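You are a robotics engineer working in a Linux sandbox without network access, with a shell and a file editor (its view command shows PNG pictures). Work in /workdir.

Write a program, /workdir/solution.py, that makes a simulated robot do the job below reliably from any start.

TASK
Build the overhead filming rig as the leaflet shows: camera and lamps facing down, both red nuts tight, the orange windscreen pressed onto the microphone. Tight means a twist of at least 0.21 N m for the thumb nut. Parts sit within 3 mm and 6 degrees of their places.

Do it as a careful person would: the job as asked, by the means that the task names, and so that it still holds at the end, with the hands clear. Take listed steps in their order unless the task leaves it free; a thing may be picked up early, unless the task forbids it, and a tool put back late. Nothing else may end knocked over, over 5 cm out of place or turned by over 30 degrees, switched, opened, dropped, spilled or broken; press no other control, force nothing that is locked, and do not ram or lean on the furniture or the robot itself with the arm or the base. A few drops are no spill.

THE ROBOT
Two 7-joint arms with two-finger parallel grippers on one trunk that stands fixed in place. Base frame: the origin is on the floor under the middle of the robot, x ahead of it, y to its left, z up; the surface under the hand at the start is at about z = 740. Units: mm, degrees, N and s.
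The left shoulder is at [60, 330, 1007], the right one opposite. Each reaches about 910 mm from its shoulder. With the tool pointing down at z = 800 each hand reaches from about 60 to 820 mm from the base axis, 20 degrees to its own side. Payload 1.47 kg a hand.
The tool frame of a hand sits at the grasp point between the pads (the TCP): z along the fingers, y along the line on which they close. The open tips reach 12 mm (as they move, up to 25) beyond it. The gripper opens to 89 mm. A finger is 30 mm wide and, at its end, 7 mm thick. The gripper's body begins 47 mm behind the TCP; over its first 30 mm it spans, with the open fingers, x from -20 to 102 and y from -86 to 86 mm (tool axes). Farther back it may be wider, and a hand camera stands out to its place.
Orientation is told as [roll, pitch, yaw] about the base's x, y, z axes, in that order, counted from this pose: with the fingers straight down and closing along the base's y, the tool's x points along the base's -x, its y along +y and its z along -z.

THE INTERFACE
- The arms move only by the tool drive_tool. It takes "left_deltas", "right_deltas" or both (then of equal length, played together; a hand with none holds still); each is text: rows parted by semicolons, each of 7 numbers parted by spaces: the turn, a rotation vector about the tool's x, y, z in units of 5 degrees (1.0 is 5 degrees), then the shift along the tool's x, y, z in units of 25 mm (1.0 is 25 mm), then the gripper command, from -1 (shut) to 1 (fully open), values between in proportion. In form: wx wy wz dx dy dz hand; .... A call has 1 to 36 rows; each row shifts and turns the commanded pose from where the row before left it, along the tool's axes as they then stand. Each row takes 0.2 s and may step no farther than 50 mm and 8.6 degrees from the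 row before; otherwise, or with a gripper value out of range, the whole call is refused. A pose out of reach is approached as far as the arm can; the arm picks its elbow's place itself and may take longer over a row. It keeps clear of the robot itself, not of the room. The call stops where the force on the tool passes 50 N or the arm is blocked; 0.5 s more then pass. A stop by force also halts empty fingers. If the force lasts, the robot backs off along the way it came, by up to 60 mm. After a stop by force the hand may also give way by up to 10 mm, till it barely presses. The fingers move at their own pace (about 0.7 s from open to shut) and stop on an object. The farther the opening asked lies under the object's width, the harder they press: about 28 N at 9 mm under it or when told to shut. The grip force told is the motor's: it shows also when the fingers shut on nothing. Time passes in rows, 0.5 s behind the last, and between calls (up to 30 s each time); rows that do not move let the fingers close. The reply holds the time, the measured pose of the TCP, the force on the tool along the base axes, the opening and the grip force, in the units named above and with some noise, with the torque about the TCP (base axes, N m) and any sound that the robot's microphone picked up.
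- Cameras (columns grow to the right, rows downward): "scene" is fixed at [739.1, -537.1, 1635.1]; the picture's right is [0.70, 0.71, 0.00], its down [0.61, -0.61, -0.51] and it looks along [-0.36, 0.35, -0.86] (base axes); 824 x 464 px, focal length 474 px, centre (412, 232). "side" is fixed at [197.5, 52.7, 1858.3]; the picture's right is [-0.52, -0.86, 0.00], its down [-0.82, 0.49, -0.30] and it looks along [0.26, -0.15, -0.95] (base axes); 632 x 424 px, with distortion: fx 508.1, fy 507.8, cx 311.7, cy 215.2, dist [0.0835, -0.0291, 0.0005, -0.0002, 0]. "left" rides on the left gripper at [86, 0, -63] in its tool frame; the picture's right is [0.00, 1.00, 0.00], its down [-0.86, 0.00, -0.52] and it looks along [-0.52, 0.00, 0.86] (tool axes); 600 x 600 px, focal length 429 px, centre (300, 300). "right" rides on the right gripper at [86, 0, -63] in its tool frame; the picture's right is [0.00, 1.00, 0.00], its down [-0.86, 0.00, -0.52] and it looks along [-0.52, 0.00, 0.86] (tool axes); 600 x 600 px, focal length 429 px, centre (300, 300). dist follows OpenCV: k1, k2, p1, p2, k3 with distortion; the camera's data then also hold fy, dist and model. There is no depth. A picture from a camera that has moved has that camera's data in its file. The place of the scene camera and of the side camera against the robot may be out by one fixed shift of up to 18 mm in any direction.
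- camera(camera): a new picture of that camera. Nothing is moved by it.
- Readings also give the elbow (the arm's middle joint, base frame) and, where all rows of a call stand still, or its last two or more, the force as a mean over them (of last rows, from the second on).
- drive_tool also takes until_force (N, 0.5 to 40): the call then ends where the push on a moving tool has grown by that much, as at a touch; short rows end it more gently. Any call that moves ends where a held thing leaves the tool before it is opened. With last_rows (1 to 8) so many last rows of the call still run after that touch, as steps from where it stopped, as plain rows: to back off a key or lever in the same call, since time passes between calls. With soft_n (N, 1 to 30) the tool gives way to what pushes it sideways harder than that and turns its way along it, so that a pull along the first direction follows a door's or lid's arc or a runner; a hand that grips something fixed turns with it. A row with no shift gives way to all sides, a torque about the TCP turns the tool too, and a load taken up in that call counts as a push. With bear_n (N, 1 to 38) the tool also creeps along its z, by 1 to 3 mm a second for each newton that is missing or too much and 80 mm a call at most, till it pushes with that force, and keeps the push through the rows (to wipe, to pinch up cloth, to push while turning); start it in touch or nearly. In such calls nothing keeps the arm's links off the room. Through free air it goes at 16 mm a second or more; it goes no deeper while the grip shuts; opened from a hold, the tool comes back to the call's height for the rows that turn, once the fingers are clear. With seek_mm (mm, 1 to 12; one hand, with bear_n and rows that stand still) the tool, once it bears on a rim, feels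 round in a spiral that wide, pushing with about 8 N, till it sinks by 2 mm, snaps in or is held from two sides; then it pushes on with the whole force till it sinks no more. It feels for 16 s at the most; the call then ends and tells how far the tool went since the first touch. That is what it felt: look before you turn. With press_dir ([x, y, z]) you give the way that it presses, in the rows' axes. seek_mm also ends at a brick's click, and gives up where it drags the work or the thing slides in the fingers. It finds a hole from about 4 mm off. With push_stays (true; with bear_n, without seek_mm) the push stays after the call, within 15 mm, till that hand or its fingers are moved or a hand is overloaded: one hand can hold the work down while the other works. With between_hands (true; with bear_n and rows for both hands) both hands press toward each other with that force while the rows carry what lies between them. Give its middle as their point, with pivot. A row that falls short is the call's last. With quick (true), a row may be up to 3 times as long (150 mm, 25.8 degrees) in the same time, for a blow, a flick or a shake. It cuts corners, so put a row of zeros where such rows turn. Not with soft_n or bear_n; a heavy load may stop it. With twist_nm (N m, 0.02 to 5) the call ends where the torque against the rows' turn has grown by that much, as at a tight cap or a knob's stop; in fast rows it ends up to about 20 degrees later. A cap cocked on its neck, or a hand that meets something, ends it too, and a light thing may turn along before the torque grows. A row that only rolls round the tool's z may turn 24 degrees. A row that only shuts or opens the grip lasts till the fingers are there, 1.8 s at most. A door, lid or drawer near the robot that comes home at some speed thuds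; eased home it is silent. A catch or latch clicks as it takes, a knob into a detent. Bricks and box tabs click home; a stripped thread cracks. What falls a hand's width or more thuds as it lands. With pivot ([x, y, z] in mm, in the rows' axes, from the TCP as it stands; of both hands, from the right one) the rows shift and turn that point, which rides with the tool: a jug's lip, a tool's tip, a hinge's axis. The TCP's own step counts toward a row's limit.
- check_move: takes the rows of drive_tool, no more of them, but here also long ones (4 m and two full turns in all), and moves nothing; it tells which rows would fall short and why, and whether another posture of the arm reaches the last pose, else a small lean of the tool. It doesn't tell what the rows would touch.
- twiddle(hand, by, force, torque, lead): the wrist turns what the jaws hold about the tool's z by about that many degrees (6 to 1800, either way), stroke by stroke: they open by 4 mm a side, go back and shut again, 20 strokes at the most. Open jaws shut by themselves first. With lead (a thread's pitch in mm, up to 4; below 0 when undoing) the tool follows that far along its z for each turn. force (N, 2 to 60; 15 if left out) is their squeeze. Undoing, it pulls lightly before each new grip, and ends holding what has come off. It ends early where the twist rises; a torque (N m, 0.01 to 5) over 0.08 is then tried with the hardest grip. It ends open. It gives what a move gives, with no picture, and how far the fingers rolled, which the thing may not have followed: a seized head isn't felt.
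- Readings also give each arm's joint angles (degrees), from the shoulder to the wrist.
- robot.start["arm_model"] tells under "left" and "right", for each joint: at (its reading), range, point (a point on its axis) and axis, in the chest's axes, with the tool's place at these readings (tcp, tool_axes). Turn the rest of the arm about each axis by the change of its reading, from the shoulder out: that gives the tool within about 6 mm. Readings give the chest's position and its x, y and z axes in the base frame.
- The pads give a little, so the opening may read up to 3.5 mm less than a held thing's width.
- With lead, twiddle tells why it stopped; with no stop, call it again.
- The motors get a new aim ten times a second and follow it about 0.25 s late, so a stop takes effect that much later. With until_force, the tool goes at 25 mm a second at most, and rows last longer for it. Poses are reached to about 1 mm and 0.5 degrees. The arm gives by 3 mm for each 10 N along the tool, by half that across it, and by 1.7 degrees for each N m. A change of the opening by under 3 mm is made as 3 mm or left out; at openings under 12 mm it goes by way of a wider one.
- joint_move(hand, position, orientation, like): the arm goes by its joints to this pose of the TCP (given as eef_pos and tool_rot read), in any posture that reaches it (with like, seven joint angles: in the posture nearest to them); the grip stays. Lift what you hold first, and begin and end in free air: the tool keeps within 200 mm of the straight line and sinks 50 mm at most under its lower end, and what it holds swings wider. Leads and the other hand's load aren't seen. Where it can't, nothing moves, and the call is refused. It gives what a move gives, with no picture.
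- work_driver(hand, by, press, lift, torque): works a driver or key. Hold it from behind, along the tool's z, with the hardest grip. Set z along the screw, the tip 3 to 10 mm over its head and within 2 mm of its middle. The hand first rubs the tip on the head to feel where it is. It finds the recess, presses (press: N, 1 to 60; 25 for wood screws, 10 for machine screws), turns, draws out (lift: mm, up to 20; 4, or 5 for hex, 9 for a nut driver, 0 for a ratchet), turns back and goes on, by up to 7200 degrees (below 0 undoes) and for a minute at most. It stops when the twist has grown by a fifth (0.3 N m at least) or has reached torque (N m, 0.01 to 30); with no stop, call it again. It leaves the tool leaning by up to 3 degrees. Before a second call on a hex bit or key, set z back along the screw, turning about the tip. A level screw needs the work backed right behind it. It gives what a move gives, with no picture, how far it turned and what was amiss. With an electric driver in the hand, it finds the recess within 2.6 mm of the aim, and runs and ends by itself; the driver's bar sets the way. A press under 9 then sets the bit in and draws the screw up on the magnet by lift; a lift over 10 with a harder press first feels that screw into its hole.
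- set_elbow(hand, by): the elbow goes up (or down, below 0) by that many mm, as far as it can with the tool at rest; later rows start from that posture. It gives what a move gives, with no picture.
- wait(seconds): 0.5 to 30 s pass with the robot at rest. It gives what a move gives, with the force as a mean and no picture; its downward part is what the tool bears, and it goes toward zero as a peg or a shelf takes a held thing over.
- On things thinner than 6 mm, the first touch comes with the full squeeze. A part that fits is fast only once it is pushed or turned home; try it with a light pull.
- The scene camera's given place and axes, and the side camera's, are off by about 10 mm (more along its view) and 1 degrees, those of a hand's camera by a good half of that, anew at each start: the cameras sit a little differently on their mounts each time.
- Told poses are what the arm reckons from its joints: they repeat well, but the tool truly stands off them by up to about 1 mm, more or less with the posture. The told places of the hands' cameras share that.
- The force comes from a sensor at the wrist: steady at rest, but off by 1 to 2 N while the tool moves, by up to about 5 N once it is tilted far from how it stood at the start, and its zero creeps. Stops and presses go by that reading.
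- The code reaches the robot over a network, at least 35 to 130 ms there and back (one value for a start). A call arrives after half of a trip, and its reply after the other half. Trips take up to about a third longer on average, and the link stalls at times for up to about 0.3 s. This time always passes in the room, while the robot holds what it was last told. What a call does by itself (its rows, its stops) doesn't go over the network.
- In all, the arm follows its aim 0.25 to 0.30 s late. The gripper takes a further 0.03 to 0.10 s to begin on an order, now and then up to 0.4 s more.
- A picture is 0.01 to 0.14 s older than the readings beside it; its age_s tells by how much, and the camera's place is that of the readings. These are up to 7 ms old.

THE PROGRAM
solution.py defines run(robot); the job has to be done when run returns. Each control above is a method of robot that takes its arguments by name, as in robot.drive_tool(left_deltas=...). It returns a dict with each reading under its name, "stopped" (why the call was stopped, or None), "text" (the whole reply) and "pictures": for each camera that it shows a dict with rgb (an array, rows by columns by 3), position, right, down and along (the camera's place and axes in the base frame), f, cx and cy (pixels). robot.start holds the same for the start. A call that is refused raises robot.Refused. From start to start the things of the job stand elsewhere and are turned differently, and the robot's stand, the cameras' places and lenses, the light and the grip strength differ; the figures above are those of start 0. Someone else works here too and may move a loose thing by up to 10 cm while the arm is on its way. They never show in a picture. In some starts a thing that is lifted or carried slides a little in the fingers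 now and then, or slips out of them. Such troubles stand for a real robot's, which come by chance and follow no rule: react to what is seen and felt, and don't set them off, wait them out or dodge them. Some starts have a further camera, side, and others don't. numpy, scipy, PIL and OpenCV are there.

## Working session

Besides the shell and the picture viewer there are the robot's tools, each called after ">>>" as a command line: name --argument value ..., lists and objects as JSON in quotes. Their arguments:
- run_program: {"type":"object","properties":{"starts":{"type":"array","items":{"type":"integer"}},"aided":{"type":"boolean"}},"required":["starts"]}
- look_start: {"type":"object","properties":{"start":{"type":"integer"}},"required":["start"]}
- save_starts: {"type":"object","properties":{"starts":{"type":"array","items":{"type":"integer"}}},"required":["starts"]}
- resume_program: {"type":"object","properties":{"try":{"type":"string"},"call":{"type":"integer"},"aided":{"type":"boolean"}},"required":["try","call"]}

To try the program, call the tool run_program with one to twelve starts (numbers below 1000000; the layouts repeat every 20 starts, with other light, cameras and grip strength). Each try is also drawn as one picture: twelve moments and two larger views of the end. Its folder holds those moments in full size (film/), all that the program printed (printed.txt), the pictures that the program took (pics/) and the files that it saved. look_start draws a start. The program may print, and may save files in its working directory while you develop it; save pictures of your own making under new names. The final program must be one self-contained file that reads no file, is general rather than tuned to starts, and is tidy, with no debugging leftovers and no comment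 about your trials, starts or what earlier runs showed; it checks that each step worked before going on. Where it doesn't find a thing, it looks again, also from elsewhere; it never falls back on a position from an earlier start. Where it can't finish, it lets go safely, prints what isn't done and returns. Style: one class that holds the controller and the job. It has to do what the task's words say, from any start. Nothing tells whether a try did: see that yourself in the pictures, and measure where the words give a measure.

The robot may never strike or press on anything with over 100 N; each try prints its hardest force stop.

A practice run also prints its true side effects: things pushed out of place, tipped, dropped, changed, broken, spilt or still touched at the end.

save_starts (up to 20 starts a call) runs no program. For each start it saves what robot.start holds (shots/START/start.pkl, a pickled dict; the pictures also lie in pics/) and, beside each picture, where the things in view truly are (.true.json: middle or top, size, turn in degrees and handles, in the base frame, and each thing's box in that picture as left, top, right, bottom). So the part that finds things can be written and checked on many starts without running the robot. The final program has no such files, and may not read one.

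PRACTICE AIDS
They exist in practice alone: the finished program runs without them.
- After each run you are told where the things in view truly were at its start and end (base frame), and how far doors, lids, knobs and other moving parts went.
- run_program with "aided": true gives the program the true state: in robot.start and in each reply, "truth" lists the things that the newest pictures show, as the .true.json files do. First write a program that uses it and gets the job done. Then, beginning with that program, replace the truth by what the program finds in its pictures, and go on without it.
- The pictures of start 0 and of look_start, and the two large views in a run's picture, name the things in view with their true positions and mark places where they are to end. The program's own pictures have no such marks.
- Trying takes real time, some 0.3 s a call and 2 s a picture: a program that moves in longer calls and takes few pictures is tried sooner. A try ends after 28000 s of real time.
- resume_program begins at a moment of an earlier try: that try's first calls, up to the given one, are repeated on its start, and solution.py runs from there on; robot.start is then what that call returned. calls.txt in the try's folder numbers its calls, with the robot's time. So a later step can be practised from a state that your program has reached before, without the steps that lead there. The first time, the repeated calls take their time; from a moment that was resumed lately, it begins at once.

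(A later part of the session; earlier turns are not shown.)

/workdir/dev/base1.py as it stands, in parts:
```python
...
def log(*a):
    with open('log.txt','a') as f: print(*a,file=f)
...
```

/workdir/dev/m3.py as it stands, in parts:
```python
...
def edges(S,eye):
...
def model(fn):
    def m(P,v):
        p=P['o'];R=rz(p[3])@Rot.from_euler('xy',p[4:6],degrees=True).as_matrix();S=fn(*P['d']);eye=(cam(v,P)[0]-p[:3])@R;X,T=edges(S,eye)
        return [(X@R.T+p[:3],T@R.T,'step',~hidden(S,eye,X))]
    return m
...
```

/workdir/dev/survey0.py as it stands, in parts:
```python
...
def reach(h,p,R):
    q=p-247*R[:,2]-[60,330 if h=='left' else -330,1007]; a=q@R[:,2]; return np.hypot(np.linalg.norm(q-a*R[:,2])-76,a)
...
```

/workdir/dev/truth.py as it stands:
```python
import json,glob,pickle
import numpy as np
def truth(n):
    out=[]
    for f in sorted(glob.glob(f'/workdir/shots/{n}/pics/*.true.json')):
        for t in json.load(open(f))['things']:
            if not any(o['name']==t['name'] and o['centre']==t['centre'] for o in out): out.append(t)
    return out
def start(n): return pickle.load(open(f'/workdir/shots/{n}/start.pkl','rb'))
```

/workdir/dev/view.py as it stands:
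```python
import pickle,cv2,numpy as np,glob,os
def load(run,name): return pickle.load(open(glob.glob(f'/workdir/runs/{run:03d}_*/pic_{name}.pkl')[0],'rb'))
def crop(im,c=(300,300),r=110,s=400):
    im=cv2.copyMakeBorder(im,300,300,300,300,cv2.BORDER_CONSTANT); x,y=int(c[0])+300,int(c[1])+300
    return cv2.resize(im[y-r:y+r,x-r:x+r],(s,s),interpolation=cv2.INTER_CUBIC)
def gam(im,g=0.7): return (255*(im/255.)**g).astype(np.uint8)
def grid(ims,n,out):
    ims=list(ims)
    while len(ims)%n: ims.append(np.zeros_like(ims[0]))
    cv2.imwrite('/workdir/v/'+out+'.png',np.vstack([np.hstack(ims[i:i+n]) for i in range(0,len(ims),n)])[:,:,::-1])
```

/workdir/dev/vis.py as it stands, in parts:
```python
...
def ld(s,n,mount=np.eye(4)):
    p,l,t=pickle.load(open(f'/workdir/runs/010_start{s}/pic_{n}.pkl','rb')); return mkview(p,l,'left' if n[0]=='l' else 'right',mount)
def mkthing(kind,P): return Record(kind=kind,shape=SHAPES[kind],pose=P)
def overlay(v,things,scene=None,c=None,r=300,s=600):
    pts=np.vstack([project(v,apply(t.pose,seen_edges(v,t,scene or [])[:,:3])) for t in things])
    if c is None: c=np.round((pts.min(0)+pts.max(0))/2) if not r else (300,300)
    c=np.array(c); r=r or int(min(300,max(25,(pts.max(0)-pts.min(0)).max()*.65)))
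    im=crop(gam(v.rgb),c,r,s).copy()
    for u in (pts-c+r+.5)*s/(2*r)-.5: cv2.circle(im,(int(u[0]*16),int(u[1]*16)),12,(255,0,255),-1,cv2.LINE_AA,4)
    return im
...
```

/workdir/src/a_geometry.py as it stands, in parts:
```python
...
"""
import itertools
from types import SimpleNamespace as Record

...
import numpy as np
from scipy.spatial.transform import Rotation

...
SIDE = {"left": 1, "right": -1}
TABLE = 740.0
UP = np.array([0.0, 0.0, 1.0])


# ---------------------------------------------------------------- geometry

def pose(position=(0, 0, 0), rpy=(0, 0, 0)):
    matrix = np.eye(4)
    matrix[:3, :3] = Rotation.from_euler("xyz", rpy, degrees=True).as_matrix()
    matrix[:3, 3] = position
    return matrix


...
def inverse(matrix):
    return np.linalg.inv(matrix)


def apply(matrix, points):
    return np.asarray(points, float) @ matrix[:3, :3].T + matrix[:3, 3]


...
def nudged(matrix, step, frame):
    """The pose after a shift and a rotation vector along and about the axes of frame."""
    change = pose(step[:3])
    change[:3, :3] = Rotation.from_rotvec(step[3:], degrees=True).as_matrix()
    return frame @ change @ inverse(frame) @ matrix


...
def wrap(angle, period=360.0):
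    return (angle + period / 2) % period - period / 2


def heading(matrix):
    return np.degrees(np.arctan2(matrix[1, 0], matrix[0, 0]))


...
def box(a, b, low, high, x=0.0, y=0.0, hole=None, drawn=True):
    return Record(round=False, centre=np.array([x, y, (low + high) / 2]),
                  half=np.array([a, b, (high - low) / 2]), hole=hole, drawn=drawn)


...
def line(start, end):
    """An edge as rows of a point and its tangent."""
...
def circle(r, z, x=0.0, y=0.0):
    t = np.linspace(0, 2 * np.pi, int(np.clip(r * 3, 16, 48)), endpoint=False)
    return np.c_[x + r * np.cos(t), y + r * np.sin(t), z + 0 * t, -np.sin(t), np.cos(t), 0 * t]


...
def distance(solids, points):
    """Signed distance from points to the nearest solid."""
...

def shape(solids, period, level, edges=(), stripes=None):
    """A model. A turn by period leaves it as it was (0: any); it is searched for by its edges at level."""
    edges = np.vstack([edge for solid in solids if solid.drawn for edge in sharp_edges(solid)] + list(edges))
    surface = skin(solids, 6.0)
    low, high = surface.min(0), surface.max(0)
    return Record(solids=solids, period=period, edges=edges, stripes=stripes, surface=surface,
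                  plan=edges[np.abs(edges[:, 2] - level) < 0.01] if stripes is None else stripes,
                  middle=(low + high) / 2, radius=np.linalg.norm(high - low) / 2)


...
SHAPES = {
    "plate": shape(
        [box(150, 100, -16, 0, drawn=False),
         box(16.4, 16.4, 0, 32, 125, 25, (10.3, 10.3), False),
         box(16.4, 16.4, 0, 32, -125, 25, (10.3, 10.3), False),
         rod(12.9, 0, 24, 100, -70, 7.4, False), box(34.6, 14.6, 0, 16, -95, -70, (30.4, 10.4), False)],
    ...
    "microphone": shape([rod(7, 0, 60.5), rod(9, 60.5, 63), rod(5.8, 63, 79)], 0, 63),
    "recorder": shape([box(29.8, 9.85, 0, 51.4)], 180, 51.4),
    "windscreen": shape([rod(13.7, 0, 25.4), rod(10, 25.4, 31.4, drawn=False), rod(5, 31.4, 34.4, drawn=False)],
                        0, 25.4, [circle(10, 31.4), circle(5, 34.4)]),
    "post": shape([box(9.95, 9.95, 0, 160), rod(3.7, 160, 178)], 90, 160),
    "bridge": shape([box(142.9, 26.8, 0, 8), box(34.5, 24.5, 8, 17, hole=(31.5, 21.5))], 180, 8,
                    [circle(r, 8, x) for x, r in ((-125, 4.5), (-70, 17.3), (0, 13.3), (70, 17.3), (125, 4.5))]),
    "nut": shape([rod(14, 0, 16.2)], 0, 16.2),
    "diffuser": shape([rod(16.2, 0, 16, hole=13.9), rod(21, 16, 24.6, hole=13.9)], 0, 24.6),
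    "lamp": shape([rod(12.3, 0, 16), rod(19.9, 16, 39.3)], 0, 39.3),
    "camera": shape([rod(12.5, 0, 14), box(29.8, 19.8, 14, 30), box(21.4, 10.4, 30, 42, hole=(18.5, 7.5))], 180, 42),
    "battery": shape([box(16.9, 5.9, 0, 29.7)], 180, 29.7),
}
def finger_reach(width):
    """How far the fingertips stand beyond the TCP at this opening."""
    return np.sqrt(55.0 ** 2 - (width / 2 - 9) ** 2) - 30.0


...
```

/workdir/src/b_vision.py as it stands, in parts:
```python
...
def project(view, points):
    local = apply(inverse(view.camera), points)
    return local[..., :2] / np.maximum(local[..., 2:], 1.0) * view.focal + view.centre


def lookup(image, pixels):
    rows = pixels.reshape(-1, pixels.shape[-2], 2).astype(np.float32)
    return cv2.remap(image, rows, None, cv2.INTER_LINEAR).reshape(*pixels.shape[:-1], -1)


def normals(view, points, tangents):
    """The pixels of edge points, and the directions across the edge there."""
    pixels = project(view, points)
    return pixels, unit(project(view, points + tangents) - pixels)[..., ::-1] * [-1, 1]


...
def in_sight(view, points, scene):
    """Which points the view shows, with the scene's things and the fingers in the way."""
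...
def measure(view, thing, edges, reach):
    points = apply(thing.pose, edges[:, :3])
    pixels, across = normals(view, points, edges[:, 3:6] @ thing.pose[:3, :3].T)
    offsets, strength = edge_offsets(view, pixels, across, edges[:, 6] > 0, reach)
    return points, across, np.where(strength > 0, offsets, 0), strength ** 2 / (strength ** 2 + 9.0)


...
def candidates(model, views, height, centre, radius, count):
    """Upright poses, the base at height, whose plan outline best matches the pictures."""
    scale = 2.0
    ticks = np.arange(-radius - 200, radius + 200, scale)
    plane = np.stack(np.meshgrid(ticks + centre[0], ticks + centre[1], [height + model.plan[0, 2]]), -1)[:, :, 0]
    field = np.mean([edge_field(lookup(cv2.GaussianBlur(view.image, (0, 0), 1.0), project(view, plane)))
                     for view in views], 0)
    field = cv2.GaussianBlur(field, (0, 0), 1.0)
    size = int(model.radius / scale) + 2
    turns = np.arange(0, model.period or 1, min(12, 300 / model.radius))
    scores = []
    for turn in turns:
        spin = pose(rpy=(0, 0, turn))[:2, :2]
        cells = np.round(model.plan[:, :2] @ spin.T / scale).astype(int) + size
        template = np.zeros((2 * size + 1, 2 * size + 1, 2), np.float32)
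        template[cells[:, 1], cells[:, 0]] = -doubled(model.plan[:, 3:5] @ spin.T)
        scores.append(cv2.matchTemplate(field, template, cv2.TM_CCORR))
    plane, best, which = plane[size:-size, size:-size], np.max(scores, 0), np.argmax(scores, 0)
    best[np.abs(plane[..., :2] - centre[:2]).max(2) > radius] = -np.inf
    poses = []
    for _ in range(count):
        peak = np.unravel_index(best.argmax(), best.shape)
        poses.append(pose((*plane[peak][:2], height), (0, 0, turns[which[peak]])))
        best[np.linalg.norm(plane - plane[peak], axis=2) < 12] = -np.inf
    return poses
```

```bash
cd /workdir; python3 - <<'E'
s=open('src/a_geometry.py').read()
s=s.replace('''def shape(solids, period, level, edges=(), stripes=None):
    """A model. A turn by period leaves it as it was (0: any); it is searched for by its edges at level."""
''','''def shape(solids, period, level, edges=(), stripes=None, tint=(0.02, -0.05)):
    """A model. A turn by period leaves it as it was (0: any turn does). It is searched for by
    its edges at the height level; tint is its colour as the logs of red and blue over green."""
''')
s=s.replace('''stripes=stripes, surface=surface,
''','''stripes=stripes, tint=tint, surface=surface,
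''').replace("middle=(low + high) / 2, radius","top=high[2], middle=(low + high) / 2, radius")
s=s.replace("180, 51.4)","180, 51.4, tint=(-0.25, -0.23))").replace("circle(5, 34.4)])","circle(5, 34.4)], tint=(0.51, -0.66))").replace("(125, 4.5))])","(125, 4.5))],\n                    tint=(-0.53, 0.42))").replace("0, 16.2),\n","0, 16.2, tint=(0.73, -0.12)),\n").replace("180, 29.7)","180, 29.7, tint=(0.23, -0.72))")
s=s.replace("import itertools\nfrom types","import itertools\nfrom types").replace("from scipy.spatial","from scipy.optimize import least_squares\nfrom scipy.spatial")
s+='''

def finger_edges(width):
    """The edges of the fingers that stand out against the background in the hand's camera."""
    tip, y = finger_reach(width) - 1.5, width / 2
    return np.vstack([edge for s in (-1, 1) for edge in (
        line((-12, s * y, tip), (12, s * y, tip)),
        line((-14.5, s * y, tip - 3), (-14.5, s * y, tip - 28)),
        line((15, s * (y + 7.7), tip - 2), (15, s * (y + 7.7), tip - 12)),
        line((15, s * (y + 3), tip), (15, s * (y + 6), tip)))])


def make(kind, place):
    return Record(kind=kind, shape=SHAPES[kind], pose=place)


def room(points, scene, limit=40.0):
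    """Distance from points to the nearest thing, up to limit."""
    nearest = np.full(len(points), limit)
    for thing in scene:
        local = apply(inverse(thing.pose), points)
        near = (np.abs(local - thing.shape.middle) < thing.shape.half + limit).all(1)
        nearest[near] = np.minimum(nearest[near], distance(thing.shape.solids, local[near]))
    return nearest


def straight(start, goal, stride, swing=6.0):
    """Poses from start to goal, at most stride mm and swing degrees apart."""
    change = inverse(start) @ goal
    step = np.r_[change[:3, 3], Rotation.from_matrix(change[:3, :3]).as_rotvec(degrees=True)]
    count = int(max(np.linalg.norm(step[:3]) / stride, np.linalg.norm(step[3:]) / swing)) + 1
    return [nudged(start, step * (k + 1) / count, start) for k in range(count)]


# ---------------------------------------------------------------- arms

def linkage(arm, joints):
    """For rows of joint angles: a point on each joint's axis, the axes and the tool's pose."""
    frames, points, axes = np.tile(arm.chest, (len(joints), 1, 1)), [], []
    for point, axis, turns in zip(arm.points, arm.axes, (joints - arm.at).T):
        points.append(frames[:, :3, :3] @ point + frames[:, :3, 3])
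        axes.append(frames[:, :3, :3] @ axis)
        steps = np.tile(np.eye(4), (len(joints), 1, 1))
        steps[:, :3, :3] = Rotation.from_rotvec(np.outer(turns, axis), degrees=True).as_matrix()
        steps[:, :3, 3] = point - steps[:, :3, :3] @ point
        frames = frames @ steps
    return np.stack(points, 1), np.stack(axes, 1), frames @ arm.tool


def postures(arm, tools):
    """Joint angles with the elbow on top for tool poses, and their strain: infinite out of reach."""
    tools = np.array(tools)
    wrist = tools[:, :3, 3] - 200 * tools[:, :3, 2] - arm.shoulder
    bearing = np.degrees(np.arctan2(wrist[:, 1], wrist[:, 0]))
    twist = wrap(np.degrees(np.arctan2(-tools[:, 0, 1], tools[:, 1, 1])) - 180 - bearing)
    joints = np.tile([0.0, 10, 0, 100, 0, 70, 0], (len(tools), 1))
    joints[:, 0], joints[:, 6] = -arm.side * bearing, arm.side * twist
    free = [0, 1, 3, 4, 5, 6]
    for _ in range(25):
        points, axes, reached = linkage(arm, joints)
        turn = Rotation.from_matrix(tools[:, :3, :3] @ reached[:, :3, :3].transpose(0, 2, 1)).as_rotvec()
        error = np.c_[tools[:, :3, 3] - reached[:, :3, 3], 200 * turn]
        if np.abs(error).max() < 0.02:
            break
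        rates = np.dstack([np.cross(axes, reached[:, None, :3, 3] - points), 200 * axes])[:, free]
        step = np.linalg.solve(rates @ rates.transpose(0, 2, 1) + 20 * np.eye(6), rates @ error[..., None])[..., 0]
        joints[:, free] += np.degrees(step) / np.maximum(np.abs(step).max(1, keepdims=True) / 0.4, 1)
    slack = np.minimum(joints - JOINTS_LOW, JOINTS_HIGH - joints)
    strain = (np.maximum(1 - slack / JOINTS_EASY, 0) ** 2).sum(1)
    return joints, np.where((slack.min(1) > 0) & (np.abs(error).max(1) < 0.5), strain, np.inf)


def sweep(arm, waypoints):
    """Tool poses, a row apart, along straight lines in joint space."""
    path = []
    for start, end in zip(waypoints, waypoints[1:]):
        tools = linkage(arm, np.linspace(start, end, 11))[2]
        steps = inverse(tools[:-1]) @ tools[1:]
        shift = np.linalg.norm(steps[:, :3, 3], axis=1).max()
        turn = np.degrees(Rotation.from_matrix(steps[:, :3, :3]).magnitude().max())
        count = int(10 * max(shift / 32, turn / 7.5)) + 1
        path += list(linkage(arm, np.linspace(start, end, count + 1)[1:])[2])
    return path
'''
s=s.replace("top=high[2], middle=(low + high) / 2, radius=np.linalg.norm(high - low) / 2)","top=high[2], middle=(low + high) / 2, half=(high - low) / 2)")
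s=s.replace('''TABLE = 740.0
''','''TABLE = 740.0
OPEN = 89.0
CAMERA_TURN = (-31.13, 0, 90)
JOINTS_LOW = np.array([-100, -85, -1, 40, -110, 18, -155])
JOINTS_HIGH = np.array([100, 100, 1, 168, 110, 150, 155])
JOINTS_EASY = np.array([10, 15, 0.1, 25, 30, 15, 70])
''')
open('src/a_geometry.py','w').write(s)
s=open('src/b_vision.py').read()
s=s.replace('''    size = int(model.radius / scale) + 2
    turns = np.arange(0, model.period or 1, min(12, 300 / model.radius))
''','''    extent = np.hypot(*model.plan[:, :2].T).max()
    size = int(extent / scale) + 2
    turns = np.arange(0, min(model.period, 180) or 1, min(12, 300 / extent))
''')
s=s.replace('''    return poses
''','''    half_turn = pose((*2 * model.plan[:, :2].mean(0), 0), (0, 0, 180))
    return poses + ([place @ half_turn for place in poses] if model.period == 360 else [])


def tints(view, points):
    """Colours at points: the logs of red and blue over green, and of green over the plate's."""
    colour = np.log((lookup(view.image, project(view, points)) + 1) / view.grey)
    return np.stack([colour[..., 0] - colour[..., 1], colour[..., 2] - colour[..., 1], colour[..., 1]], -1)


def has_its_tint(thing, views, scene):
    points = apply(thing.pose, thing.shape.surface)
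    visible = [(view, points[in_sight(view, points, scene + [thing])]) for view in views]
    seen = [tints(view, spots) for view, spots in visible if len(spots)]
    return bool(seen) and np.linalg.norm(np.median(np.vstack(seen), 0)[:2] - thing.shape.tint) < 0.25


def patches(mask, plane, least):
    """The points of the plane in each connected patch of the mask, largest first."""
    _, labels, stats, _ = cv2.connectedComponentsWithStats(mask.astype(np.uint8))
    areas = stats[1:, cv2.CC_STAT_AREA]
    return [plane[labels == 1 + k] for k in np.argsort(-areas) if areas[k] >= least]


def table_plane(height):
    return np.stack(np.meshgrid(np.arange(150, 950, 3.0), np.arange(-700, 750, 3.0), [height]), -1)[:, :, 0]


def bridge_poses(views):
    """Rough poses of the bridge, which may lean on a rim, from the blue in the pictures."""
    plane = table_plane(TABLE + 22)
    blue = [np.linalg.norm(tints(view, plane)[..., :2] - SHAPES["bridge"].tint, axis=2) < 0.3 for view in views]
    poses = []
    for patch in patches(np.any(blue, 0), plane, 400)[:2]:
        middle, size, turn = cv2.minAreaRect(patch[:, :2].astype(np.float32))
        poses += [pose((*middle, TABLE + 12), (roll, 0, turn + 90 * (size[1] > size[0]))) for roll in (0, -25, 25)]
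    return poses


def leaflet(views, scene):
    """The leaflet's leaning face as an obstacle, from where its white foot meets the table."""
    plane = table_plane(TABLE)
    colours = [(tints(view, plane), (np.abs(project(view, plane) - view.centre) < 290).all(2)) for view in views]
    white = [(np.linalg.norm(tint[..., :2], axis=2) < 0.25) & (tint[..., 2] > 0.6) for tint, _ in colours]
    mask = np.any(white, 0) & np.all([w | ~inside for w, (_, inside) in zip(white, colours)], 0)
    mask &= (plane[..., 0] > 560) & (plane[..., 1] < 150)
    mask &= room(plane.reshape(-1, 3), scene).reshape(mask.shape) > 12
    for patch in patches(mask, plane, 500)[:1]:
        corners = cv2.convexHull(patch[:, :2].astype(np.float32))[:, 0]
        sides = np.roll(corners, -1, 0) - corners
        foot = sides[:, 1].argmin()
        turn = np.degrees(np.arctan2(sides[foot, 0], -sides[foot, 1]))
        face = shape([box(10, np.linalg.norm(sides[foot]) / 2 + 50, 0, 350, x=10)], 360, 0)
        return [Record(kind="leaflet", shape=face, pose=pose((*corners[foot] + sides[foot] / 2, TABLE), (0, 25, turn)))]
    return []


def sighting(view, place, edges, reach):
    """Clear edge points of something that stands at place: their model points, pixels and normals."""
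    points, across, offsets, weight = measure(view, Record(pose=place), edges, reach)
    pixels = project(view, points) + offsets[:, None] * across
    clear = (weight > 0.8) & (np.abs(pixels - view.centre) < view.centre - 8).all(1)
    return Record(view=view, points=edges[clear, :3], pixels=pixels[clear], across=across[clear])


def hand_eye(stripes, fingers, mount, plate):
    """The camera's pose on the tool and the plate's pose that explain all sightings."""
    def solution(x):
        return mount @ pose(x[:3], x[3:6]), pose(plate[:3, 3] + x[6:9], (0, 0, heading(plate) + x[9]))

    def errors(x):
        camera, place = solution(x)
        misses = [x[:3] / 10, x[3:6], [(place[2, 3] - TABLE - 16) * 0.7]]
        for sight, frame in [(s, place) for s in stripes] + [(s, s.view.tool) for s in fingers]:
            view = Record(camera=sight.view.tool @ camera, focal=sight.view.focal, centre=sight.view.centre)
            misses.append(((project(view, apply(frame, sight.points)) - sight.pixels) * sight.across).sum(1))
        return np.concatenate(misses)

    fit = least_squares(errors, least_squares(errors, np.zeros(10)).x, loss="soft_l1", f_scale=0.7)
    return (*solution(fit.x), np.median(np.abs(fit.fun)))
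''')
open('src/b_vision.py','w').write(s)
E
cat > /tmp/a.py <<'E'
exec(open('/workdir/dev/vis.py').read())
M=pickle.load(open('dev/mounts2.pkl','rb')); S=pickle.load(open('dev/scenes.pkl','rb'))
ims=[]
for s in (1,3,6,8,11,17,18,25):
    h='r'; vs=[ld(s,f'{h}{n}',M[s,h][0]) for n in (4,5,6)]; scene=[mkthing(*x) for x in S[s,h]+S[s,'l']]
    v=ld(s,h+'1',M[s,h][0]); grey=np.median(lookup(v.image,project(v,apply(M[s,h][1],np.c_[np.linspace(-80,80,50),np.full(50,50),np.zeros(50)]))),0)
    for v in vs: v.grey=grey
    L=leaflet(vs,scene); print(s,[(l.pose[:3,3],round(heading(l.pose)),l.shape.half) for l in L])
    ims.append(overlay(vs[1],L+scene[:2],[],s=450))
grid(ims,4,'out')
E
time python3 /tmp/a.py | cut -c1-290
```

```text
1 [(array([843., -97., 740.]), 16, array([ 10.  , 156.32, 175.  ]))]
3 [(array([ 688.5, -272.5,  740. ]), -9, array([ 10.  , 249.01, 175.  ]))]
6 [(array([ 832.5, -293.5,  740. ]), -2, array([ 10.  , 246.64, 175.  ]))]
8 [(array([ 864. , -371.5,  740. ]), 9, array([ 10.  , 160.97, 175.  ]))]
11 [(array([ 718.5, -161.5,  740. ]), -1, array([ 10.  , 201.51, 175.  ]))]
17 [(array([ 894. , -341.5,  740. ]), 13, array([ 10.  , 186.83, 175.  ]))]
18 [(array([ 873. , -395.5,  740. ]), 13, array([ 10.  , 119.15, 175.  ]))]
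25 [(array([ 763.5, -277. ,  740. ]), 7, array([ 10., 186., 175.]))]
real	0m4.065s
user	0m5.679s
sys	0m0.232s
```

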